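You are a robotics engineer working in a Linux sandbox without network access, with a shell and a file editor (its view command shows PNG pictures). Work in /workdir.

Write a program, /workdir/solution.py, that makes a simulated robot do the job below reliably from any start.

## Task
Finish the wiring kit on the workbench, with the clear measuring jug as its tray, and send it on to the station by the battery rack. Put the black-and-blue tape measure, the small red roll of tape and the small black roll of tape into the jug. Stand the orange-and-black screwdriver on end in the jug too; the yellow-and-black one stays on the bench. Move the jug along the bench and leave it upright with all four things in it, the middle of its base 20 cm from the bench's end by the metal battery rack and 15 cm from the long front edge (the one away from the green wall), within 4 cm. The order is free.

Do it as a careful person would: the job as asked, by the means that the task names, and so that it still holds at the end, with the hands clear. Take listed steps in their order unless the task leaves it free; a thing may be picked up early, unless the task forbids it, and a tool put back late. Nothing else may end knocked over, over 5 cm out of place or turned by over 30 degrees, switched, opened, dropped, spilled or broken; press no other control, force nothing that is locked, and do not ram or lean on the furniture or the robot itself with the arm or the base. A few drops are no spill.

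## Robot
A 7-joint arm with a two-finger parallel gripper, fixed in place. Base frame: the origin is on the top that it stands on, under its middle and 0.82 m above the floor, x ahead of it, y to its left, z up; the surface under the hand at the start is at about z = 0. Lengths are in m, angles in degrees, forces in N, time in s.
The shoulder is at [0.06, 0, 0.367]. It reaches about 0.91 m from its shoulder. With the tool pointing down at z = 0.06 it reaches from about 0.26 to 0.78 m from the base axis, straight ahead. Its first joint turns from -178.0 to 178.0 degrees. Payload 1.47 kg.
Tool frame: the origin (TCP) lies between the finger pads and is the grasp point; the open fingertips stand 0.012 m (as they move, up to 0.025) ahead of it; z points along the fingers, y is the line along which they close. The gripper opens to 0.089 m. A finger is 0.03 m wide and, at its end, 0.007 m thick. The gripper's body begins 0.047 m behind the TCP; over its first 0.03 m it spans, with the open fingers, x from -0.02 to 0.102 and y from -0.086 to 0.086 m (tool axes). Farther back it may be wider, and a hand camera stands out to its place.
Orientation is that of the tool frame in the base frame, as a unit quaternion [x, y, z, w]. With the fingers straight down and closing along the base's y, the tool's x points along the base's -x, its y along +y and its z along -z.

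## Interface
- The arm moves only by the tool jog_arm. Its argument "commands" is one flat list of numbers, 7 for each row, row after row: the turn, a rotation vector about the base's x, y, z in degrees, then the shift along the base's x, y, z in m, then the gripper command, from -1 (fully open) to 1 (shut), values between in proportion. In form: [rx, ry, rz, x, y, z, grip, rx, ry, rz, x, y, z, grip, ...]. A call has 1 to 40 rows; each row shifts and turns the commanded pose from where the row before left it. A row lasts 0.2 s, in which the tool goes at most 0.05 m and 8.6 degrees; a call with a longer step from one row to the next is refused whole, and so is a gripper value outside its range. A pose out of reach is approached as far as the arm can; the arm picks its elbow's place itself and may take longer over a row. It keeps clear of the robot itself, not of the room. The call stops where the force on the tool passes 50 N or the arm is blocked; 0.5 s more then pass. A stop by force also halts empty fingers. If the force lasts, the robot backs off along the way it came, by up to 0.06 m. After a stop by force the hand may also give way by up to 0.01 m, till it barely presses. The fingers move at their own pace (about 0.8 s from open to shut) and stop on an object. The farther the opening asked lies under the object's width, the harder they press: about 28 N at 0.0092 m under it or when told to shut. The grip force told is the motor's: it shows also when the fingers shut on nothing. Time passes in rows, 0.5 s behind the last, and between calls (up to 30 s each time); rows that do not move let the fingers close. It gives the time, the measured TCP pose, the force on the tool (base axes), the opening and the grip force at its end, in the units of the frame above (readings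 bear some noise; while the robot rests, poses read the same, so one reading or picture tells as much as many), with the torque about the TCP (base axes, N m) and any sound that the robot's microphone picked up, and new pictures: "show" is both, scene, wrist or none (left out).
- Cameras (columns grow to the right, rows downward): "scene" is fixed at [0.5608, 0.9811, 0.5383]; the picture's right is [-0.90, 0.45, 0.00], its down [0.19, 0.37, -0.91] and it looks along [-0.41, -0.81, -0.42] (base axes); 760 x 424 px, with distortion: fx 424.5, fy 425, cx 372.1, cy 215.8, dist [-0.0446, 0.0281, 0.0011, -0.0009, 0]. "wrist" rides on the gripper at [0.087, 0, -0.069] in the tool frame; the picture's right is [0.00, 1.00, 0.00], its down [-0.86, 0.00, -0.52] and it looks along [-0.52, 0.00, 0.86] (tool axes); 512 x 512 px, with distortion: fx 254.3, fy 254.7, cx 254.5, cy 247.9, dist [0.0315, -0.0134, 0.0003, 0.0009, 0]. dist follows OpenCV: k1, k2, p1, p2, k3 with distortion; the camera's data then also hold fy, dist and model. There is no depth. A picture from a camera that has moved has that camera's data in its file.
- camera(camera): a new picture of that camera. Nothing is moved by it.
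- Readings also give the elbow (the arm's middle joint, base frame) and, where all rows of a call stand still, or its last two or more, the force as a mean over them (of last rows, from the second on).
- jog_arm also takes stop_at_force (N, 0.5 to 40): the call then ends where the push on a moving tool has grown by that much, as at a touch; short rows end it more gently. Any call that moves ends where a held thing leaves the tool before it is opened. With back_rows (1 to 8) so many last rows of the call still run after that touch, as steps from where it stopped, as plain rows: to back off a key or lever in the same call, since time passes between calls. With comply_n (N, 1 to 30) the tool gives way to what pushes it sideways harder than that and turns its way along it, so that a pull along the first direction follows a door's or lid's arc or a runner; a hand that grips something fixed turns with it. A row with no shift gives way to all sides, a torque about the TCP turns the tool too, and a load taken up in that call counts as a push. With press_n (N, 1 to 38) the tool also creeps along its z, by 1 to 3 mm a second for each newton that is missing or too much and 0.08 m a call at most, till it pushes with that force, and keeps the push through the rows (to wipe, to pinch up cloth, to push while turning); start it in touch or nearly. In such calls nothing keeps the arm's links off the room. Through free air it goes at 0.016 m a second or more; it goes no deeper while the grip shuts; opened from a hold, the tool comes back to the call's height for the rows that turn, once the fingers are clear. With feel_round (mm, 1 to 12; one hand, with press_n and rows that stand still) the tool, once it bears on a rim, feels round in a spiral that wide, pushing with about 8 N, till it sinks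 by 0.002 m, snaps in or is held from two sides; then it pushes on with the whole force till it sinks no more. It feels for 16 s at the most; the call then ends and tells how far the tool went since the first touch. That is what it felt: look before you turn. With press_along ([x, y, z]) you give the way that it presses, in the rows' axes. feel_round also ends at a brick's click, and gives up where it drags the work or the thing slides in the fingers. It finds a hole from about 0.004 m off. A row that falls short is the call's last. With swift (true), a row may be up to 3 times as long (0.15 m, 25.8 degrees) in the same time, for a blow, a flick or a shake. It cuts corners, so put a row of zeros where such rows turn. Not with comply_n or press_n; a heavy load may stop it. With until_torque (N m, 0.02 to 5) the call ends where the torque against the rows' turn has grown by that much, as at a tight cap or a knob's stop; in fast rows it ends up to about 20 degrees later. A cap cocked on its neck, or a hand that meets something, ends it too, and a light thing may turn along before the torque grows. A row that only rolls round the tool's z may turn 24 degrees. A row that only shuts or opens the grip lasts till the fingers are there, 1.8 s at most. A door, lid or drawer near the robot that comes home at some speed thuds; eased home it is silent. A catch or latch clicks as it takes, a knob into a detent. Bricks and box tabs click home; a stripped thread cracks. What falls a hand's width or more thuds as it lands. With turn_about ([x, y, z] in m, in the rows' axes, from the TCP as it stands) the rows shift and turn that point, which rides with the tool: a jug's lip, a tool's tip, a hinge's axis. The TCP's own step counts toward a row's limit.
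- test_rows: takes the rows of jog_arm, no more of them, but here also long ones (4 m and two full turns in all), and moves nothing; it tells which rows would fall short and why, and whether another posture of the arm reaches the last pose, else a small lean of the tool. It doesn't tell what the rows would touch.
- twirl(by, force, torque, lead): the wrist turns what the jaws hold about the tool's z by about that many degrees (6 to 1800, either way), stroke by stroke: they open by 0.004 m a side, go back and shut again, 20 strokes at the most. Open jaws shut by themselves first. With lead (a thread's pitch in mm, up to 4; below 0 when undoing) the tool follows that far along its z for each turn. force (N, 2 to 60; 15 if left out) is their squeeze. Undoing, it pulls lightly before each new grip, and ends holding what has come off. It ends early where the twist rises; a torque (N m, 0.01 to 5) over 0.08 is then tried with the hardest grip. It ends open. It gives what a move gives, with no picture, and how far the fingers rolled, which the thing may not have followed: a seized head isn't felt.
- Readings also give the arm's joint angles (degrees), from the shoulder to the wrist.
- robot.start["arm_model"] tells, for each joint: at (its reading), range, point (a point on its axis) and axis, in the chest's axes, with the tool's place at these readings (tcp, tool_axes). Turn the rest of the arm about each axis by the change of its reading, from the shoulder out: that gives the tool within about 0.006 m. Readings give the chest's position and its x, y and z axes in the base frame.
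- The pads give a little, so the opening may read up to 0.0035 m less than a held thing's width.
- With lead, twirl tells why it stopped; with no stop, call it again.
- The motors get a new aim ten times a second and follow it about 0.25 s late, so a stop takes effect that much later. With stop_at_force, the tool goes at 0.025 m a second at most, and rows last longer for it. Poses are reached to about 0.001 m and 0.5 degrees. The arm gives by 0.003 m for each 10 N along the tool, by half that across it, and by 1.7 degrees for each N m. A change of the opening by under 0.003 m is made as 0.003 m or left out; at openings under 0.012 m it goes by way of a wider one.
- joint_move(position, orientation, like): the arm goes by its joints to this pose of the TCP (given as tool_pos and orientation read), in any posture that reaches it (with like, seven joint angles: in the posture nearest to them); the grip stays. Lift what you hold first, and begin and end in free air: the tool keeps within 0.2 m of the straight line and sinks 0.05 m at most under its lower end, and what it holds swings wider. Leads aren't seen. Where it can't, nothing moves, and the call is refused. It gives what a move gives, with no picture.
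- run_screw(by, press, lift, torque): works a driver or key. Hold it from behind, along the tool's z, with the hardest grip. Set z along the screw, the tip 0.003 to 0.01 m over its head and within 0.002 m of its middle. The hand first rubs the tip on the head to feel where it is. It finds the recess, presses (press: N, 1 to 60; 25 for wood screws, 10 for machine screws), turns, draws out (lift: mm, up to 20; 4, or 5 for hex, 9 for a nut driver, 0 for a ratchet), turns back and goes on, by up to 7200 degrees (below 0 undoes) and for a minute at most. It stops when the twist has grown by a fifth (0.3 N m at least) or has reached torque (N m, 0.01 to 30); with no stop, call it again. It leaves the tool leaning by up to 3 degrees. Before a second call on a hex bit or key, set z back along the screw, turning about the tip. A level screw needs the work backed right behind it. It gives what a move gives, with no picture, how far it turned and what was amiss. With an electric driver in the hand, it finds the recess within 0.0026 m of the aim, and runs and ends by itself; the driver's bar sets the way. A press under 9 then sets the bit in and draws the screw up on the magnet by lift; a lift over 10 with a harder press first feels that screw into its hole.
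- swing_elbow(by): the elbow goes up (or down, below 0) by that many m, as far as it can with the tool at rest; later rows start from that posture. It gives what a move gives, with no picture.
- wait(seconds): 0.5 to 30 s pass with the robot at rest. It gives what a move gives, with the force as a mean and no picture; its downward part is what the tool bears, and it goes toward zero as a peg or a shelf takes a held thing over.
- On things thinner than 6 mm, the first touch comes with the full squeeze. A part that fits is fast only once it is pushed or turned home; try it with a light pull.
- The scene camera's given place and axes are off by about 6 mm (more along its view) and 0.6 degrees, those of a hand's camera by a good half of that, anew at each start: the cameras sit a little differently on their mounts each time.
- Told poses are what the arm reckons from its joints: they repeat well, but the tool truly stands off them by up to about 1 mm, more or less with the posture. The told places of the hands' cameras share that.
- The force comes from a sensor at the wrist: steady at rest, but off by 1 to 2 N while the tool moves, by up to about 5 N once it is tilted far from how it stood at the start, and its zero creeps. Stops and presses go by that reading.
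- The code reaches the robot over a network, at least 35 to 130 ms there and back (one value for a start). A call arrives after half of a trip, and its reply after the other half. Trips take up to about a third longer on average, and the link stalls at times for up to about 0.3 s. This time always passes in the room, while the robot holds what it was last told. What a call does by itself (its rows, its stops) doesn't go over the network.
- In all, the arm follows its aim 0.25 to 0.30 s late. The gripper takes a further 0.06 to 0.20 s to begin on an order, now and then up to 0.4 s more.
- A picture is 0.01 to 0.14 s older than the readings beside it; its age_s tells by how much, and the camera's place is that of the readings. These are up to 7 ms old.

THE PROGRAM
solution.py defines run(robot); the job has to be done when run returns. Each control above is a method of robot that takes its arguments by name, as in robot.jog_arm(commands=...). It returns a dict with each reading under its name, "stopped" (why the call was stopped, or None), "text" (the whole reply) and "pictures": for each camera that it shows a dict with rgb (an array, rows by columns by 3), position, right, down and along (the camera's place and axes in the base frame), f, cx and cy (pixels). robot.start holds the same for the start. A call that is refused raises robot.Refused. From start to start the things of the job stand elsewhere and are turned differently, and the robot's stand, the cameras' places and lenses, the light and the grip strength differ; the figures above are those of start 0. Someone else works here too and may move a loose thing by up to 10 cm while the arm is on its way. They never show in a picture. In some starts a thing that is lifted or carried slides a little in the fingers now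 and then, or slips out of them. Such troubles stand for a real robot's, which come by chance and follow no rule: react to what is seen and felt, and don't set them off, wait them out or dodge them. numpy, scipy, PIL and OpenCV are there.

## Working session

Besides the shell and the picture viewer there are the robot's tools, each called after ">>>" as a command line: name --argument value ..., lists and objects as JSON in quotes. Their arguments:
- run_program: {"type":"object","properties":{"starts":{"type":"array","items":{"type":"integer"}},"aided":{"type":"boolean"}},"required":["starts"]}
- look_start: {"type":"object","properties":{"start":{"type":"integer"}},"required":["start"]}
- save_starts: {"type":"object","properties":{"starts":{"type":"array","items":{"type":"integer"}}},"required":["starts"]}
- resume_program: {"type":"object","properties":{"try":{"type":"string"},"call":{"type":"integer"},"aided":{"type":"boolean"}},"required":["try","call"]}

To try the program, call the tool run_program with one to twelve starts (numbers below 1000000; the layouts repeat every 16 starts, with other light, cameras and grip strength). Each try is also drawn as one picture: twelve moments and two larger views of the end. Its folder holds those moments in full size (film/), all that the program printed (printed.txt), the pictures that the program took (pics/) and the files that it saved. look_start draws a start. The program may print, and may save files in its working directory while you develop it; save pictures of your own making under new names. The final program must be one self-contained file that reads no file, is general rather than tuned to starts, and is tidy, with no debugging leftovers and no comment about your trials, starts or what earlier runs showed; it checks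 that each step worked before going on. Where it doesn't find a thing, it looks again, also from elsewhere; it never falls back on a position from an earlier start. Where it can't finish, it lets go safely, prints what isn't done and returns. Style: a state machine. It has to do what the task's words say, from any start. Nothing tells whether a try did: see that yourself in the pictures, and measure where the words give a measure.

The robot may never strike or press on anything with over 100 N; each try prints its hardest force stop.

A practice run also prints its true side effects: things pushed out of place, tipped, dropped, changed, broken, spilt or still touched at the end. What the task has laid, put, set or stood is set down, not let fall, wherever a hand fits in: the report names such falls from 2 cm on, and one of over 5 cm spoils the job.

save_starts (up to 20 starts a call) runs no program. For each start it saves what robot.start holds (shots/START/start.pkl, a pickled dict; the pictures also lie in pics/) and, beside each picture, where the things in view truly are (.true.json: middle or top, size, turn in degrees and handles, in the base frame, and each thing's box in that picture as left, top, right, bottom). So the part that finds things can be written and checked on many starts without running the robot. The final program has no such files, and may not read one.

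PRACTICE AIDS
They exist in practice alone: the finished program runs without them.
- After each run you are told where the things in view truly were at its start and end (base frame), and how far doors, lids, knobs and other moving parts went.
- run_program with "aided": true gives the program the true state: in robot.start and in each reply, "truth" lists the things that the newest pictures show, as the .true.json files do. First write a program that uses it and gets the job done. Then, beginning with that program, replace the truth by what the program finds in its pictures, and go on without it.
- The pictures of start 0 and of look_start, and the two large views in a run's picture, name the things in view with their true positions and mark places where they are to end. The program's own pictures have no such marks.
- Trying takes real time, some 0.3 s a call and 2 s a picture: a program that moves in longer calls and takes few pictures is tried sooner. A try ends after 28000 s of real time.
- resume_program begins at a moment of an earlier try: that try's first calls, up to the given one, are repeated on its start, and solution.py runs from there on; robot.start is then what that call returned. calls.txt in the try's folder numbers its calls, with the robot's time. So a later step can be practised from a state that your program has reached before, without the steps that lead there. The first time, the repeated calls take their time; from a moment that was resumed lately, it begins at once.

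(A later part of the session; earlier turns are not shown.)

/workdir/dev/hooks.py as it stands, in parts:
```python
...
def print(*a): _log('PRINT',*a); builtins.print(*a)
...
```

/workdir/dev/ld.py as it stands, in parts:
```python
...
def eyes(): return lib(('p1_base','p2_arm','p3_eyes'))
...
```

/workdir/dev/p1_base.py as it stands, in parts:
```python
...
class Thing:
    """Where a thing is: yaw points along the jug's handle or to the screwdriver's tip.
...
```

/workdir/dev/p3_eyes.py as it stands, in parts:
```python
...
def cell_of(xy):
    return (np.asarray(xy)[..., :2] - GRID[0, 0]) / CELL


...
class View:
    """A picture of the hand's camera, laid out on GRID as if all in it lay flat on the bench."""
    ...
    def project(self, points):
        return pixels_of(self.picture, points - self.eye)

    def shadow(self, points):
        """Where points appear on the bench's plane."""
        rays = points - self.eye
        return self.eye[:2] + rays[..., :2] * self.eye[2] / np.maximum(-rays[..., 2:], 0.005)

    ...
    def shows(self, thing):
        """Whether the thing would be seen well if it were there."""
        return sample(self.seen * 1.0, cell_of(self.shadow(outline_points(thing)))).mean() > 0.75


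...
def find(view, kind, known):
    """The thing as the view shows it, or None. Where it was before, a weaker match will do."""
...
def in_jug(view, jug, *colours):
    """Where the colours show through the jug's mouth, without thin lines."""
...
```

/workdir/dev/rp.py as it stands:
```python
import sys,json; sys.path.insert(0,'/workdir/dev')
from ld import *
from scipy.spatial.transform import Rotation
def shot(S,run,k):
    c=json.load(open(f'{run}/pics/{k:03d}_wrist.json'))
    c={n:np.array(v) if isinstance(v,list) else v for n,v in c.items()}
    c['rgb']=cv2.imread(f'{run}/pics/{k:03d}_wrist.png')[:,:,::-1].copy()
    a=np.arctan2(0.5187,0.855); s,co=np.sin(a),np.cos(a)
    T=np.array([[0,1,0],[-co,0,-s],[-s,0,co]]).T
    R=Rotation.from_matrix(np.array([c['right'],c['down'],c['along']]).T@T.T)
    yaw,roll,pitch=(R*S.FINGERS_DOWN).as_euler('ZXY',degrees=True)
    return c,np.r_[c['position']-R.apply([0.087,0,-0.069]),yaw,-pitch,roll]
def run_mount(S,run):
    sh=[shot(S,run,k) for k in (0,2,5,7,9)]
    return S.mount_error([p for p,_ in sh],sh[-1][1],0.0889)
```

>>> run_program --starts '[704,722,739,757,774,791,809,827,844,861,878,895]'

```text
start 704: the program ran to its end; ended at 229 s after 148 calls; force stops 0; side effects: none; picture: runs/027_start704/film.png
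truly, at the start (base frame, m): tape measure middle [0.232, 0.523, 0.033], turned 99.0 degrees; measuring jug middle [0.28, 0.095, 0.073], turned 67.0 degrees; insulating tape middle [0.383, 0.363, 0.01], turned -119.0 degrees; insulating tape middle [0.371, 0.484, 0.01], turned 168.0 degrees; cross screwdriver middle [0.3, -0.299, 0.015], turned -89.0 degrees; workbench top [0.0, -0.13, 0.0], turned 90.0 degrees
truly, at the end (base frame, m): tape measure middle [0.279, 0.609, 0.075], turned 68.0 degrees; measuring jug middle [0.292, 0.626, 0.073], turned 35.0 degrees; insulating tape middle [0.281, 0.618, 0.032], turned -147.0 degrees; insulating tape middle [0.282, 0.614, 0.013], turned 128.0 degrees; cross screwdriver middle [0.301, 0.585, 0.102], turned 34.0 degrees; workbench top [0.0, -0.13, 0.0], turned 90.0 degrees; black inverter clamp middle [0.11, 0.429, 0.007], turned 90.0 degrees; wing nut of the black inverter clamp middle [0.127, 0.4, 0.008], turned to 0.0 degrees (shut 0.0, open 180.0); wing nut of the right red link clamp middle [0.118, 0.341, 0.008], turned to -0.0 degrees (shut 0.0, open 180.0); spanner middle [0.094, 0.735, 0.004], turned 155.0 degrees; right red link clamp middle [0.135, 0.311, 0.007], turned -90.0 degrees
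truly, parts that move: wing nut of the black inverter clamp turns from 0 (shut) to 180 (open) degrees: 0 at the start, 0 to 0 on the way, 0 at the end; wing nut of the right red link clamp turns from 0 (shut) to 180 (open) degrees: -0 at the start, -0 to -0 on the way, -0 at the end; wing nut of the right black link clamp turns from 0 (shut) to 180 (open) degrees: -0 at the start, -0 to -0 on the way, -0 at the end; multimeter dial turns from -50 (shut) to 50 (open) degrees: 0 at the start, 0 to 0 on the way, 0 at the end; wing nut of the left red link clamp turns from 0 (shut) to 180 (open) degrees: 0 at the start, 0 to 0 on the way, 0 at the end; wing nut of the left black link clamp turns from 0 (shut) to 180 (open) degrees: 0 at the start, 0 to 0 on the way, 0 at the end; right bench drawer slides from 0 (shut) to 360 (open) mm: 0 at the start, 0 to 0 on the way, 0 at the end; middle bench drawer slides from 0 (shut) to 360 (open) mm: 0 at the start, 0 to 0 on the way, 0 at the end
Setback: the fingers met something on the way to the red roll
Done: the jug stands at its place with all four things in it.

start 722: the program ran to its end; ended at 176 s after 118 calls; force stops 0; side effects: none; picture: runs/027_start722/film.png
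truly, at the start (base frame, m): tape measure middle [0.275, 0.245, 0.033], turned -76.0 degrees; measuring jug middle [0.317, 0.074, 0.073], turned 92.0 degrees; insulating tape middle [0.37, 0.399, 0.01], turned 139.0 degrees; insulating tape middle [0.277, 0.511, 0.01], turned 91.0 degrees; cross screwdriver middle [0.206, -0.2, 0.015], turned 90.0 degrees; workbench top [0.0, -0.13, 0.0], turned 90.0 degrees
truly, at the end (base frame, m): tape measure middle [0.279, 0.617, 0.075], turned -112.0 degrees; measuring jug middle [0.283, 0.631, 0.073], turned 63.0 degrees; insulating tape middle [0.277, 0.619, 0.032], turned 105.0 degrees; insulating tape middle [0.278, 0.617, 0.013], turned 62.0 degrees; cross screwdriver middle [0.283, 0.576, 0.103], turned 22.0 degrees; workbench top [0.0, -0.13, 0.0], turned 90.0 degrees; black inverter clamp middle [0.11, 0.429, 0.007], turned 90.0 degrees; wing nut of the black inverter clamp middle [0.127, 0.4, 0.008], turned to 0.0 degrees (shut 0.0, open 180.0); wing nut of the right red link clamp middle [0.118, 0.341, 0.008], turned to -0.0 degrees (shut 0.0, open 180.0); spanner middle [0.094, 0.735, 0.004], turned 155.0 degrees; right red link clamp middle [0.135, 0.311, 0.007], turned -90.0 degrees
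truly, parts that move: wing nut of the black inverter clamp turns from 0 (shut) to 180 (open) degrees: 0 at the start, 0 to 0 on the way, 0 at the end; wing nut of the right red link clamp turns from 0 (shut) to 180 (open) degrees: -0 at the start, -0 to -0 on the way, -0 at the end; wing nut of the right black link clamp turns from 0 (shut) to 180 (open) degrees: -0 at the start, -0 to -0 on the way, -0 at the end; multimeter dial turns from -50 (shut) to 50 (open) degrees: 0 at the start, 0 to 0 on the way, 0 at the end; wing nut of the left red link clamp turns from 0 (shut) to 180 (open) degrees: 0 at the start, 0 to 0 on the way, 0 at the end; wing nut of the left black link clamp turns from 0 (shut) to 180 (open) degrees: 0 at the start, 0 to 0 on the way, 0 at the end; right bench drawer slides from 0 (shut) to 360 (open) mm: 0 at the start, 0 to 0 on the way, 0 at the end; middle bench drawer slides from 0 (shut) to 360 (open) mm: 0 at the start, 0 to 0 on the way, 0 at the end
Done: the jug stands at its place with all four things in it.

start 739: the program ran to its end; ended at 190 s after 115 calls; force stops 0; side effects: none; picture: runs/027_start739/film.png
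truly, at the start (base frame, m): tape measure middle [0.337, 0.754, 0.033], turned -84.0 degrees; measuring jug middle [0.352, 0.059, 0.073], turned -179.0 degrees; insulating tape middle [0.356, 0.248, 0.01], turned -10.0 degrees; insulating tape middle [0.377, 0.59, 0.01], turned 143.0 degrees; cross screwdriver middle [0.224, -0.309, 0.015], turned 94.0 degrees
truly, at the end (base frame, m): tape measure middle [0.278, 0.613, 0.075], turned -100.0 degrees; measuring jug middle [0.261, 0.623, 0.073], turned 163.0 degrees; insulating tape middle [0.278, 0.616, 0.032], turned -24.0 degrees; insulating tape middle [0.28, 0.616, 0.013], turned 119.0 degrees; cross screwdriver middle [0.247, 0.609, 0.098], turned 79.0 degrees; black inverter clamp middle [0.11, 0.429, 0.007], turned 90.0 degrees; wing nut of the black inverter clamp middle [0.127, 0.4, 0.008], turned to 0.0 degrees (shut 0.0, open 180.0); spanner middle [0.094, 0.735, 0.004], turned 155.0 degrees; wing nut of the right red link clamp middle [0.118, 0.341, 0.008], turned to -0.0 degrees (shut 0.0, open 180.0); right red link clamp middle [0.135, 0.311, 0.007], turned -90.0 degrees
truly, parts that move: wing nut of the black inverter clamp turns from 0 (shut) to 180 (open) degrees: 0 at the start, 0 to 0 on the way, 0 at the end; wing nut of the right red link clamp turns from 0 (shut) to 180 (open) degrees: -0 at the start, -0 to -0 on the way, -0 at the end; wing nut of the right black link clamp turns from 0 (shut) to 180 (open) degrees: -0 at the start, -0 to -0 on the way, -0 at the end; multimeter dial turns from -50 (shut) to 50 (open) degrees: 0 at the start, 0 to 0 on the way, 0 at the end; wing nut of the left red link clamp turns from 0 (shut) to 180 (open) degrees: 0 at the start, 0 to 0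 on the way, 0 at the end; wing nut of the left black link clamp turns from 0 (shut) to 180 (open) degrees: 0 at the start, 0 to 0 on the way, 0 at the end; right bench drawer slides from 0 (shut) to 360 (open) mm: 0 at the start, 0 to 0 on the way, 0 at the end; middle bench drawer slides from 0 (shut) to 360 (open) mm: 0 at the start, 0 to 0 on the way, 0 at the end
Done: the jug stands at its place with all four things in it.

start 757: the program ran to its end; ended at 199 s after 122 calls; force stops 0; side effects: none; picture: runs/027_start757/film.png
truly, at the start (base frame, m): tape measure middle [0.327, 0.336, 0.033], turned 139.0 degrees; measuring jug middle [0.354, 0.036, 0.073], turned -90.0 degrees; insulating tape middle [0.401, 0.216, 0.01], turned -87.0 degrees; insulating tape middle [0.255, 0.542, 0.01], turned -14.0 degrees; cross screwdriver middle [0.325, -0.377, 0.015], turned 178.0 degrees
truly, at the end (base frame, m): tape measure middle [0.272, 0.613, 0.075], turned 63.0 degrees; measuring jug middle [0.26, 0.609, 0.073], turned -148.0 degrees; insulating tape middle [0.273, 0.607, 0.032], turned -144.0 degrees; insulating tape middle [0.272, 0.614, 0.013], turned -73.0 degrees; cross screwdriver middle [0.238, 0.609, 0.099], turned 91.0 degrees; workbench top [0.0, -0.13, 0.0], turned 90.0 degrees; black inverter clamp middle [0.11, 0.429, 0.007], turned 90.0 degrees; wing nut of the black inverter clamp middle [0.127, 0.4, 0.008], turned to 0.0 degrees (shut 0.0, open 180.0); wing nut of the right red link clamp middle [0.118, 0.341, 0.008], turned to -0.0 degrees (shut 0.0, open 180.0); spanner middle [0.094, 0.735, 0.004], turned 155.0 degrees; right red link clamp middle [0.135, 0.311, 0.007], turned -90.0 degrees
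truly, parts that move: wing nut of the black inverter clamp turns from 0 (shut) to 180 (open) degrees: 0 at the start, 0 to 0 on the way, 0 at the end; wing nut of the right red link clamp turns from 0 (shut) to 180 (open) degrees: -0 at the start, -0 to -0 on the way, -0 at the end; wing nut of the right black link clamp turns from 0 (shut) to 180 (open) degrees: -0 at the start, -0 to -0 on the way, -0 at the end; multimeter dial turns from -50 (shut) to 50 (open) degrees: 0 at the start, 0 to 0 on the way, 0 at the end; wing nut of the left red link clamp turns from 0 (shut) to 180 (open) degrees: 0 at the start, 0 to 0 on the way, 0 at the end; wing nut of the left black link clamp turns from 0 (shut) to 180 (open) degrees: 0 at the start, 0 to 0 on the way, 0 at the end; right bench drawer slides from 0 (shut) to 360 (open) mm: 0 at the start, 0 to 0 on the way, 0 at the end; middle bench drawer slides from 0 (shut) to 360 (open) mm: 0 at the start, 0 to 0 on the way, 0 at the end
Setback: the black roll isn't between the fingers
Done: the jug stands at its place with all four things in it.

start 774: the program ran to its end; ended at 318 s after 202 calls; force stops 0; side effects: none; picture: runs/027_start774/film.png
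truly, at the start (base frame, m): tape measure middle [0.309, 0.399, 0.033], turned -65.0 degrees; measuring jug middle [0.24, 0.102, 0.073], turned 18.0 degrees; insulating tape middle [0.286, 0.259, 0.01], turned 165.0 degrees; insulating tape middle [0.176, 0.619, 0.01], turned 78.0 degrees; cross screwdriver middle [0.201, -0.136, 0.015], turned -98.0 degrees; red post cover middle [-0.254, 0.299, 0.188], turned 0.0 degrees; wing nut of the right black link clamp middle [-0.002, 0.341, 0.008], turned to -0.0 degrees (shut 0.0, open 180.0)
truly, at the end (base frame, m): tape measure middle [0.227, 0.614, 0.075], turned -77.0 degrees; measuring jug middle [0.227, 0.632, 0.073], turned 77.0 degrees; insulating tape middle [0.223, 0.629, 0.032], turned 145.0 degrees; insulating tape middle [0.225, 0.624, 0.013], turned 138.0 degrees; cross screwdriver middle [0.203, 0.579, 0.102], turned 121.0 degrees; black inverter clamp middle [0.06, 0.429, 0.007], turned 90.0 degrees; wing nut of the black inverter clamp middle [0.077, 0.399, 0.008], turned to 0.0 degrees (shut 0.0, open 180.0); wing nut of the right red link clamp middle [0.068, 0.341, 0.008], turned to -0.0 degrees (shut 0.0, open 180.0); spanner middle [0.044, 0.735, 0.004], turned 155.0 degrees; right red link clamp middle [0.085, 0.311, 0.007], turned -90.0 degrees
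truly, parts that move: wing nut of the right black link clamp turns from 0 (shut) to 180 (open) degrees: -0 at the start, -0 to -0 on the way, -0 at the end; wing nut of the right red link clamp turns from 0 (shut) to 180 (open) degrees: -0 at the start, -0 to -0 on the way, -0 at the end; wing nut of the black inverter clamp turns from 0 (shut) to 180 (open) degrees: 0 at the start, 0 to 0 on the way, 0 at the end; wing nut of the left red link clamp turns from 0 (shut) to 180 (open) degrees: 0 at the start, 0 to 0 on the way, 0 at the end; multimeter dial turns from -50 (shut) to 50 (open) degrees: 0 at the start, 0 to 0 on the way, 0 at the end; wing nut of the left black link clamp turns from 0 (shut) to 180 (open) degrees: 0 at the start, 0 to 0 on the way, 0 at the end; right bench drawer slides from 0 (shut) to 360 (open) mm: 0 at the start, 0 to 0 on the way, 0 at the end; middle bench drawer slides from 0 (shut) to 360 (open) mm: 0 at the start, 0 to 0 on the way, 0 at the end
Setback: the black roll isn't to be seen in the jug
Setback: the black roll is nowhere to be seen
Setback: the black roll is nowhere to be seen
Setback: the red roll isn't between the fingers
Setback: the fingers met something on the way to the red roll
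Not done: the black roll isn't in the jug.

start 791: the program ran to its end; ended at 214 s after 133 calls; force stops 0; side effects: none; picture: runs/027_start791/film.png
truly, at the start (base frame, m): tape measure middle [0.23, 0.382, 0.033], turned -97.0 degrees; measuring jug middle [0.35, 0.058, 0.073], turned -170.0 degrees; insulating tape middle [0.307, 0.293, 0.01], turned 173.0 degrees; insulating tape middle [0.392, 0.542, 0.01], turned -23.0 degrees; cross screwdriver middle [0.249, -0.196, 0.015], turned 133.0 degrees
truly, at the end (base frame, m): tape measure middle [0.271, 0.562, 0.075], turned -97.0 degrees; measuring jug middle [0.259, 0.566, 0.073], turned -168.0 degrees; insulating tape middle [0.269, 0.562, 0.032], turned 174.0 degrees; insulating tape middle [0.273, 0.564, 0.013], turned -17.0 degrees; cross screwdriver middle [0.238, 0.555, 0.1], turned 107.0 degrees; black inverter clamp middle [0.11, 0.379, 0.007], turned 90.0 degrees; wing nut of the black inverter clamp middle [0.127, 0.35, 0.008], turned to 0.0 degrees (shut 0.0, open 180.0); wing nut of the right red link clamp middle [0.118, 0.291, 0.008], turned to -0.0 degrees (shut 0.0, open 180.0); spanner middle [0.094, 0.685, 0.004], turned 155.0 degrees; right red link clamp middle [0.135, 0.261, 0.007], turned -90.0 degrees
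truly, parts that move: wing nut of the black inverter clamp turns from 0 (shut) to 180 (open) degrees: 0 at the start, 0 to 0 on the way, 0 at the end; wing nut of the right red link clamp turns from 0 (shut) to 180 (open) degrees: -0 at the start, -0 to -0 on the way, -0 at the end; wing nut of the right black link clamp turns from 0 (shut) to 180 (open) degrees: -0 at the start, -0 to -0 on the way, -0 at the end; wing nut of the left red link clamp turns from 0 (shut) to 180 (open) degrees: 0 at the start, 0 to 0 on the way, 0 at the end; multimeter dial turns from -50 (shut) to 50 (open) degrees: 0 at the start, 0 to 0 on the way, 0 at the end; wing nut of the left black link clamp turns from 0 (shut) to 180 (open) degrees: 0 at the start, 0 to 0 on the way, 0 at the end; right bench drawer slides from 0 (shut) to 360 (open) mm: 0 at the start, 0 to 0 on the way, 0 at the end; middle bench drawer slides from 0 (shut) to 360 (open) mm: 0 at the start, 0 to 0 on the way, 0 at the end
Setback: the screwdriver has shifted in the fingers
Done: the jug stands at its place with all four things in it.

start 809: the program ran to its end; ended at 215 s after 148 calls; force stops 0; side effects: none; picture: runs/027_start809/film.png
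truly, at the start (base frame, m): tape measure middle [0.354, 0.354, 0.033], turned 69.0 degrees; measuring jug middle [0.257, 0.087, 0.073], turned -122.0 degrees; insulating tape middle [0.25, 0.267, 0.01], turned 130.0 degrees; insulating tape middle [0.347, 0.483, 0.01], turned -10.0 degrees; cross screwdriver middle [0.328, -0.393, 0.015], turned 9.0 degrees; right red link clamp middle [0.135, 0.311, 0.007], turned -90.0 degrees; wing nut of the right red link clamp middle [0.118, 0.341, 0.008], turned to -0.0 degrees (shut 0.0, open 180.0); wing nut of the black inverter clamp middle [0.127, 0.4, 0.008], turned to 0.0 degrees (shut 0.0, open 180.0); right black link clamp middle [0.065, 0.311, 0.007], turned -90.0 degrees; black inverter clamp middle [0.11, 0.429, 0.007], turned 90.0 degrees; wing nut of the right black link clamp middle [0.048, 0.341, 0.008], turned to -0.0 degrees (shut 0.0, open 180.0); red post cover middle [-0.204, 0.299, 0.188], turned 0.0 degrees
truly, at the end (base frame, m): tape measure middle [0.286, 0.624, 0.075], turned 69.0 degrees; measuring jug middle [0.27, 0.611, 0.073], turned -111.0 degrees; insulating tape middle [0.285, 0.621, 0.032], turned 127.0 degrees; insulating tape middle [0.283, 0.624, 0.013], turned -8.0 degrees; cross screwdriver middle [0.249, 0.616, 0.094], turned 90.0 degrees; black inverter clamp middle [0.11, 0.429, 0.007], turned 90.0 degrees; wing nut of the black inverter clamp middle [0.127, 0.4, 0.008], turned to 0.0 degrees (shut 0.0, open 180.0); spanner middle [0.094, 0.735, 0.004], turned 155.0 degrees; wing nut of the right red link clamp middle [0.118, 0.341, 0.008], turned to -0.0 degrees (shut 0.0, open 180.0)
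truly, parts that move: wing nut of the right red link clamp turns from 0 (shut) to 180 (open) degrees: -0 at the start, -0 to -0 on the way, -0 at the end; wing nut of the black inverter clamp turns from 0 (shut) to 180 (open) degrees: 0 at the start, 0 to 0 on the way, 0 at the end; wing nut of the right black link clamp turns from 0 (shut) to 180 (open) degrees: -0 at the start, -0 to -0 on the way, -0 at the end; multimeter dial turns from -50 (shut) to 50 (open) degrees: 0 at the start, 0 to 0 on the way, 0 at the end; wing nut of the left red link clamp turns from 0 (shut) to 180 (open) degrees: 0 at the start, 0 to 0 on the way, 0 at the end; wing nut of the left black link clamp turns from 0 (shut) to 180 (open) degrees: 0 at the start, 0 to 0 on the way, 0 at the end; right bench drawer slides from 0 (shut) to 360 (open) mm: 0 at the start, 0 to 0 on the way, 0 at the end; middle bench drawer slides from 0 (shut) to 360 (open) mm: 0 at the start, 0 to 0 on the way, 0 at the end
Setback: the arm was stopped: stopped in row 5: the held thing left the tool; the commanded pose is now the measured one
Done: the jug stands at its place with all four things in it.

start 827: the program ran to its end; ended at 207 s after 128 calls; force stops 0; side effects: none; picture: runs/027_start827/film.png
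truly, at the start (base frame, m): tape measure middle [0.35, 0.473, 0.033], turned 161.0 degrees; measuring jug middle [0.27, 0.046, 0.073], turned 76.0 degrees; insulating tape middle [0.223, 0.275, 0.01], turned 85.0 degrees; insulating tape middle [0.319, 0.324, 0.01], turned -80.0 degrees; cross screwdriver middle [0.327, -0.381, 0.015], turned 21.0 degrees; workbench top [0.0, -0.13, 0.0], turned 90.0 degrees
truly, at the end (base frame, m): tape measure middle [0.277, 0.619, 0.075], turned 77.0 degrees; measuring jug middle [0.289, 0.613, 0.073], turned -29.0 degrees; insulating tape middle [0.277, 0.614, 0.032], turned -21.0 degrees; insulating tape middle [0.277, 0.616, 0.013], turned 173.0 degrees; cross screwdriver middle [0.302, 0.599, 0.099], turned 63.0 degrees; workbench top [0.0, -0.13, 0.0], turned 90.0 degrees; black inverter clamp middle [0.11, 0.429, 0.007], turned 90.0 degrees; wing nut of the black inverter clamp middle [0.127, 0.4, 0.008], turned to 0.0 degrees (shut 0.0, open 180.0); spanner middle [0.094, 0.735, 0.004], turned 155.0 degrees; wing nut of the right red link clamp middle [0.118, 0.341, 0.008], turned to -0.0 degrees (shut 0.0, open 180.0); right red link clamp middle [0.135, 0.311, 0.007], turned -90.0 degrees
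truly, parts that move: wing nut of the black inverter clamp turns from 0 (shut) to 180 (open) degrees: 0 at the start, 0 to 0 on the way, 0 at the end; wing nut of the right red link clamp turns from 0 (shut) to 180 (open) degrees: -0 at the start, -0 to -0 on the way, -0 at the end; wing nut of the right black link clamp turns from 0 (shut) to 180 (open) degrees: -0 at the start, -0 to -0 on the way, -0 at the end; multimeter dial turns from -50 (shut) to 50 (open) degrees: 0 at the start, 0 to 0 on the way, 0 at the end; wing nut of the left red link clamp turns from 0 (shut) to 180 (open) degrees: 0 at the start, 0 to 0 on the way, 0 at the end; wing nut of the left black link clamp turns from 0 (shut) to 180 (open) degrees: 0 at the start, 0 to 0 on the way, 0 at the end; right bench drawer slides from 0 (shut) to 360 (open) mm: 0 at the start, 0 to 0 on the way, 0 at the end; middle bench drawer slides from 0 (shut) to 360 (open) mm: 0 at the start, 0 to 0 on the way, 0 at the end
Setback: the red roll isn't between the fingers
Done: the jug stands at its place with all four things in it.

start 844: the program ran to its end; ended at 213 s after 139 calls; force stops 0; side effects: none; picture: runs/027_start844/film.png
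truly, at the start (base frame, m): tape measure middle [0.334, 0.686, 0.033], turned -123.0 degrees; measuring jug middle [0.266, 0.091, 0.073], turned -38.0 degrees; insulating tape middle [0.396, 0.384, 0.01], turned -108.0 degrees; insulating tape middle [0.253, 0.445, 0.01], turned 124.0 degrees; cross screwdriver middle [0.215, -0.183, 0.015], turned 74.0 degrees; workbench top [0.0, -0.13, 0.0], turned 90.0 degrees
truly, at the end (base frame, m): tape measure middle [0.266, 0.632, 0.075], turned 77.0 degrees; measuring jug middle [0.266, 0.64, 0.073], turned 96.0 degrees; insulating tape middle [0.262, 0.625, 0.032], turned 34.0 degrees; insulating tape middle [0.26, 0.625, 0.013], turned -99.0 degrees; cross screwdriver middle [0.237, 0.634, 0.098], turned 58.0 degrees; workbench top [0.0, -0.13, 0.0], turned 90.0 degrees; black inverter clamp middle [0.11, 0.429, 0.007], turned 90.0 degrees; wing nut of the black inverter clamp middle [0.127, 0.4, 0.008], turned to 0.0 degrees (shut 0.0, open 180.0); spanner middle [0.094, 0.735, 0.004], turned 155.0 degrees; wing nut of the right red link clamp middle [0.118, 0.341, 0.008], turned to -0.0 degrees (shut 0.0, open 180.0); right red link clamp middle [0.135, 0.311, 0.007], turned -90.0 degrees
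truly, parts that move: wing nut of the black inverter clamp turns from 0 (shut) to 180 (open) degrees: 0 at the start, 0 to 0 on the way, 0 at the end; wing nut of the right red link clamp turns from 0 (shut) to 180 (open) degrees: -0 at the start, -0 to -0 on the way, -0 at the end; wing nut of the right black link clamp turns from 0 (shut) to 180 (open) degrees: -0 at the start, -0 to -0 on the way, -0 at the end; multimeter dial turns from -50 (shut) to 50 (open) degrees: 0 at the start, 0 to 0 on the way, 0 at the end; wing nut of the left red link clamp turns from 0 (shut) to 180 (open) degrees: 0 at the start, 0 to 0 on the way, 0 at the end; wing nut of the left black link clamp turns from 0 (shut) to 180 (open) degrees: 0 at the start, 0 to 0 on the way, 0 at the end; right bench drawer slides from 0 (shut) to 360 (open) mm: 0 at the start, 0 to 0 on the way, 0 at the end; middle bench drawer slides from 0 (shut) to 360 (open) mm: 0 at the start, 0 to 0 on the way, 0 at the end
Setback: the arm was stopped: stopped in row 16: the held thing left the tool; the commanded pose is now the measured one
Done: the jug stands at its place with all four things in it.

start 861: the program ran to its end; ended at 183 s after 115 calls; force stops 0; side effects: none; picture: runs/027_start861/film.png
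truly, at the start (base frame, m): tape measure middle [0.395, 0.483, 0.033], turned 63.0 degrees; measuring jug middle [0.356, 0.116, 0.073], turned 88.0 degrees; insulating tape middle [0.243, 0.441, 0.01], turned -31.0 degrees; insulating tape middle [0.176, 0.592, 0.01], turned 149.0 degrees; cross screwdriver middle [0.376, -0.121, 0.015], turned -90.0 degrees; workbench top [0.0, -0.13, 0.0], turned 90.0 degrees; wing nut of the black inverter clamp middle [0.127, 0.4, 0.008], turned to 0.0 degrees (shut 0.0, open 180.0); black inverter clamp middle [0.11, 0.429, 0.007], turned 90.0 degrees
truly, at the end (base frame, m): tape measure middle [0.262, 0.627, 0.075], turned 78.0 degrees; measuring jug middle [0.264, 0.636, 0.073], turned 105.0 degrees; insulating tape middle [0.263, 0.629, 0.032], turned -17.0 degrees; insulating tape middle [0.263, 0.627, 0.013], turned 165.0 degrees; cross screwdriver middle [0.285, 0.594, 0.095], turned 53.0 degrees; workbench top [0.0, -0.13, 0.0], turned 90.0 degrees; black inverter clamp middle [0.11, 0.429, 0.007], turned 90.0 degrees; wing nut of the black inverter clamp middle [0.127, 0.4, 0.008], turned to 0.0 degrees (shut 0.0, open 180.0); spanner middle [0.094, 0.735, 0.004], turned 155.0 degrees; wing nut of the right red link clamp middle [0.118, 0.341, 0.008], turned to -0.0 degrees (shut 0.0, open 180.0); right red link clamp middle [0.135, 0.311, 0.007], turned -90.0 degrees
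truly, parts that move: wing nut of the black inverter clamp turns from 0 (shut) to 180 (open) degrees: 0 at the start, 0 to 0 on the way, 0 at the end; wing nut of the right red link clamp turns from 0 (shut) to 180 (open) degrees: -0 at the start, -0 to -0 on the way, -0 at the end; wing nut of the right black link clamp turns from 0 (shut) to 180 (open) degrees: -0 at the start, -0 to -0 on the way, -0 at the end; multimeter dial turns from -50 (shut) to 50 (open) degrees: 0 at the start, 0 to 0 on the way, 0 at the end; wing nut of the left red link clamp turns from 0 (shut) to 180 (open) degrees: 0 at the start, 0 to 0 on the way, 0 at the end; wing nut of the left black link clamp turns from 0 (shut) to 180 (open) degrees: 0 at the start, 0 to 0 on the way, 0 at the end; right bench drawer slides from 0 (shut) to 360 (open) mm: 0 at the start, 0 to 0 on the way, 0 at the end; middle bench drawer slides from 0 (shut) to 360 (open) mm: 0 at the start, 0 to 0 on the way, 0 at the end
Done: the jug stands at its place with all four things in it.

start 878: the program ran to its end; ended at 184 s after 118 calls; force stops 0; side effects: none; picture: runs/027_start878/film.png
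truly, at the start (base frame, m): tape measure middle [0.293, 0.452, 0.033], turned -49.0 degrees; measuring jug middle [0.33, 0.087, 0.073], turned -83.0 degrees; insulating tape middle [0.199, 0.165, 0.01], turned 163.0 degrees; insulating tape middle [0.273, 0.297, 0.01], turned -175.0 degrees; cross screwdriver middle [0.3, -0.434, 0.015], turned 79.0 degrees
truly, at the end (base frame, m): tape measure middle [0.274, 0.577, 0.075], turned 60.0 degrees; measuring jug middle [0.281, 0.578, 0.073], turned 38.0 degrees; insulating tape middle [0.269, 0.57, 0.032], turned -80.0 degrees; insulating tape middle [0.266, 0.566, 0.013], turned -57.0 degrees; cross screwdriver middle [0.236, 0.558, 0.094], turned 85.0 degrees; black inverter clamp middle [0.11, 0.379, 0.007], turned 90.0 degrees; wing nut of the black inverter clamp middle [0.127, 0.35, 0.008], turned to 0.0 degrees (shut 0.0, open 180.0); wing nut of the right red link clamp middle [0.118, 0.291, 0.008], turned to -0.0 degrees (shut 0.0, open 180.0); spanner middle [0.094, 0.685, 0.004], turned 155.0 degrees; right red link clamp middle [0.135, 0.261, 0.007], turned -90.0 degrees
truly, parts that move: wing nut of the black inverter clamp turns from 0 (shut) to 180 (open) degrees: 0 at the start, 0 to 0 on the way, 0 at the end; wing nut of the right red link clamp turns from 0 (shut) to 180 (open) degrees: -0 at the start, -0 to -0 on the way, -0 at the end; wing nut of the right black link clamp turns from 0 (shut) to 180 (open) degrees: -0 at the start, -0 to -0 on the way, -0 at the end; wing nut of the left red link clamp turns from 0 (shut) to 180 (open) degrees: 0 at the start, 0 to 0 on the way, 0 at the end; multimeter dial turns from -50 (shut) to 50 (open) degrees: 0 at the start, 0 to 0 on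 the way, 0 at the end; wing nut of the left black link clamp turns from 0 (shut) to 180 (open) degrees: 0 at the start, 0 to 0 on the way, 0 at the end; right bench drawer slides from 0 (shut) to 360 (open) mm: 0 at the start, 0 to 0 on the way, 0 at the end; middle bench drawer slides from 0 (shut) to 360 (open) mm: 0 at the start, 0 to 0 on the way, 0 at the end
Done: the jug stands at its place with all four things in it.

start 895: the program ran to its end; ended at 222 s after 138 calls; force stops 0; side effects: none; picture: runs/027_start895/film.png
truly, at the start (base frame, m): tape measure middle [0.284, 0.529, 0.033], turned -26.0 degrees; measuring jug middle [0.278, 0.082, 0.073], turned -120.0 degrees; insulating tape middle [0.223, 0.329, 0.01], turned 63.0 degrees; insulating tape middle [0.382, 0.458, 0.01], turned -31.0 degrees; cross screwdriver middle [0.235, -0.255, 0.015], turned 70.0 degrees; workbench top [0.0, -0.13, 0.0], turned 90.0 degrees; wing nut of the black inverter clamp middle [0.127, 0.4, 0.008], turned to 0.0 degrees (shut 0.0, open 180.0); black inverter clamp middle [0.11, 0.429, 0.007], turned 90.0 degrees; wing nut of the right red link clamp middle [0.118, 0.341, 0.008], turned to -0.0 degrees (shut 0.0, open 180.0); right red link clamp middle [0.135, 0.311, 0.007], turned -90.0 degrees
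truly, at the end (base frame, m): tape measure middle [0.266, 0.619, 0.075], turned -109.0 degrees; measuring jug middle [0.258, 0.627, 0.073], turned 151.0 degrees; insulating tape middle [0.267, 0.618, 0.032], turned -24.0 degrees; insulating tape middle [0.269, 0.617, 0.013], turned -124.0 degrees; cross screwdriver middle [0.285, 0.592, 0.1], turned 61.0 degrees; workbench top [0.0, -0.13, 0.0], turned 90.0 degrees; black inverter clamp middle [0.11, 0.429, 0.007], turned 90.0 degrees; wing nut of the black inverter clamp middle [0.127, 0.4, 0.008], turned to 0.0 degrees (shut 0.0, open 180.0); spanner middle [0.094, 0.735, 0.004], turned 155.0 degrees; wing nut of the right red link clamp middle [0.118, 0.341, 0.008], turned to -0.0 degrees (shut 0.0, open 180.0); right red link clamp middle [0.135, 0.311, 0.007], turned -90.0 degrees
truly, parts that move: wing nut of the black inverter clamp turns from 0 (shut) to 180 (open) degrees: 0 at the start, 0 to 0 on the way, 0 at the end; wing nut of the right red link clamp turns from 0 (shut) to 180 (open) degrees: -0 at the start, -0 to -0 on the way, -0 at the end; wing nut of the right black link clamp turns from 0 (shut) to 180 (open) degrees: -0 at the start, -0 to -0 on the way, -0 at the end; multimeter dial turns from -50 (shut) to 50 (open) degrees: 0 at the start, 0 to 0 on the way, 0 at the end; wing nut of the left red link clamp turns from 0 (shut) to 180 (open) degrees: 0 at the start, 0 to 0 on the way, 0 at the end; wing nut of the left black link clamp turns from 0 (shut) to 180 (open) degrees: 0 at the start, 0 to 0 on the way, 0 at the end; right bench drawer slides from 0 (shut) to 360 (open) mm: 0 at the start, 0 to 0 on the way, 0 at the end; middle bench drawer slides from 0 (shut) to 360 (open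) mm: 0 at the start, 0 to 0 on the way, 0 at the end
Setback: the screwdriver has shifted in the fingers
Done: the jug stands at its place with all four things in it.
```

```bash
cd /workdir/dev; ls ../runs/027_start774/pics | grep wrist.png | cut -c1-3 | head -18 | tr '\n' ' '; cat > t_774.py <<'E'
from rp import *
np.set_printoptions(precision=3,suppress=True)
S=eyes(); run='/workdir/runs/027_start774'; m=run_mount(S,run)
ks=sorted(int(os.path.basename(f)[:3]) for f in glob.glob(run+'/pics/*_wrist.png'))[9:16]
jug=S.Thing(S.JUG,np.array([0.226,0.097]),18.); tiles=[]
for k in ks:
    p,pose=shot(S,run,k); v=S.View(p,pose,0.07,None,m)
    if pose[2]<0.33 or not v.shows(jug): continue
    j=S.find(v,S.JUG,jug); area=S.in_jug(v,j,'black').sum()*4
    print(k,pose,j.xy,'black mm2',area)
    r,c=v.project(np.r_[j.xy,0.05][None])[0].astype(int)
    a=cv2.resize(p['rgb'][max(r-80,0):r+80,c-80:c+80,::-1],(260,260))
    r,c=S.cell_of(v.shadow(np.r_[j.xy,0.05][None]))[0].astype(int)
    b=cv2.cvtColor(np.uint8(255*cv2.resize(v.colours['black'][r-55:r+55,c-55:c+55],(260,260))),8)
    tiles.append(np.vstack([a,b]))
cv2.imwrite('/tmp/j.png',np.hstack(tiles))
E
python t_774.py
```

```text
000 002 004 007 009 012 014 019 022 027 031 035 039 041 044 047 049 052 Traceback (most recent call last):
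  File "/workdir/dev/t_774.py", line 3, in <module>
    S=eyes(); run='/workdir/runs/027_start774'; m=run_mount(S,run)
                                                  ~~~~~~~~~^^^^^^^
  File "/workdir/dev/rp.py", line 14, in run_mount
    sh=[shot(S,run,k) for k in (0,2,5,7,9)]
        ~~~~^^^^^^^^^
  File "/workdir/dev/rp.py", line 5, in shot
    c=json.load(open(f'{run}/pics/{k:03d}_wrist.json'))
                ~~~~^^^^^^^^^^^^^^^^^^^^^^^^^^^^^^^^^^
FileNotFoundError: [Errno 2] No such file or directory: '/workdir/runs/027_start774/pics/005_wrist.json'
```

View /tmp/j.png

```text
The path /tmp/j.png does not exist. Please provide a valid path.
```

```bash
cd /workdir && ls && ls dev && wc -l solution.py && cat dev/rp.py dev/t_774.py && cmp solution.py dev/final_v4.py
```

```text
dev
pics
runs
shots
solution.py
start0
v
aided_task.py
bak1
build.sh
col.py
final_v1.py
final_v2.py
final_v3.py
final_v4.py
geo.py
hooks.py
kin.py
ld.py
lib0.py
mont.py
old_p1.py
old_p2.py
old_p3.py
p1_base.py
p2_arm.py
p3_eyes.py
p4_job.py
rp.py
sc_again.py
sc_far.py
sc_rand.py
scramble.py
stub_eyes.py
t1.py
t2.py
t_774.py
t_all.py
t_cal.py
t_cmp.py
t_find.py
t_flat.py
t_flat2.py
t_flat3.py
t_flip.py
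t_jug.py
t_moves.py
t_plan.py
t_rep.py
t_var.py
t_yaw.py
1411 solution.py
import sys,json; sys.path.insert(0,'/workdir/dev')
from ld import *
from scipy.spatial.transform import Rotation
def shot(S,run,k):
    c=json.load(open(f'{run}/pics/{k:03d}_wrist.json'))
    c={n:np.array(v) if isinstance(v,list) else v for n,v in c.items()}
    c['rgb']=cv2.imread(f'{run}/pics/{k:03d}_wrist.png')[:,:,::-1].copy()
    a=np.arctan2(0.5187,0.855); s,co=np.sin(a),np.cos(a)
    T=np.array([[0,1,0],[-co,0,-s],[-s,0,co]]).T
    R=Rotation.from_matrix(np.array([c['right'],c['down'],c['along']]).T@T.T)
    yaw,roll,pitch=(R*S.FINGERS_DOWN).as_euler('ZXY',degrees=True)
    return c,np.r_[c['position']-R.apply([0.087,0,-0.069]),yaw,-pitch,roll]
def run_mount(S,run):
    sh=[shot(S,run,k) for k in (0,2,5,7,9)]
    return S.mount_error([p for p,_ in sh],sh[-1][1],0.0889)
from rp import *
np.set_printoptions(precision=3,suppress=True)
S=eyes(); run='/workdir/runs/027_start774'; m=run_mount(S,run)
ks=sorted(int(os.path.basename(f)[:3]) for f in glob.glob(run+'/pics/*_wrist.png'))[9:16]
jug=S.Thing(S.JUG,np.array([0.226,0.097]),18.); tiles=[]
for k in ks:
    p,pose=shot(S,run,k); v=S.View(p,pose,0.07,None,m)
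    if pose[2]<0.33 or not v.shows(jug): continue
    j=S.find(v,S.JUG,jug); area=S.in_jug(v,j,'black').sum()*4
    print(k,pose,j.xy,'black mm2',area)
    r,c=v.project(np.r_[j.xy,0.05][None])[0].astype(int)
    a=cv2.resize(p['rgb'][max(r-80,0):r+80,c-80:c+80,::-1],(260,260))
    r,c=S.cell_of(v.shadow(np.r_[j.xy,0.05][None]))[0].astype(int)
    b=cv2.cvtColor(np.uint8(255*cv2.resize(v.colours['black'][r-55:r+55,c-55:c+55],(260,260))),8)
    tiles.append(np.vstack([a,b]))
cv2.imwrite('/tmp/j.png',np.hstack(tiles))
```

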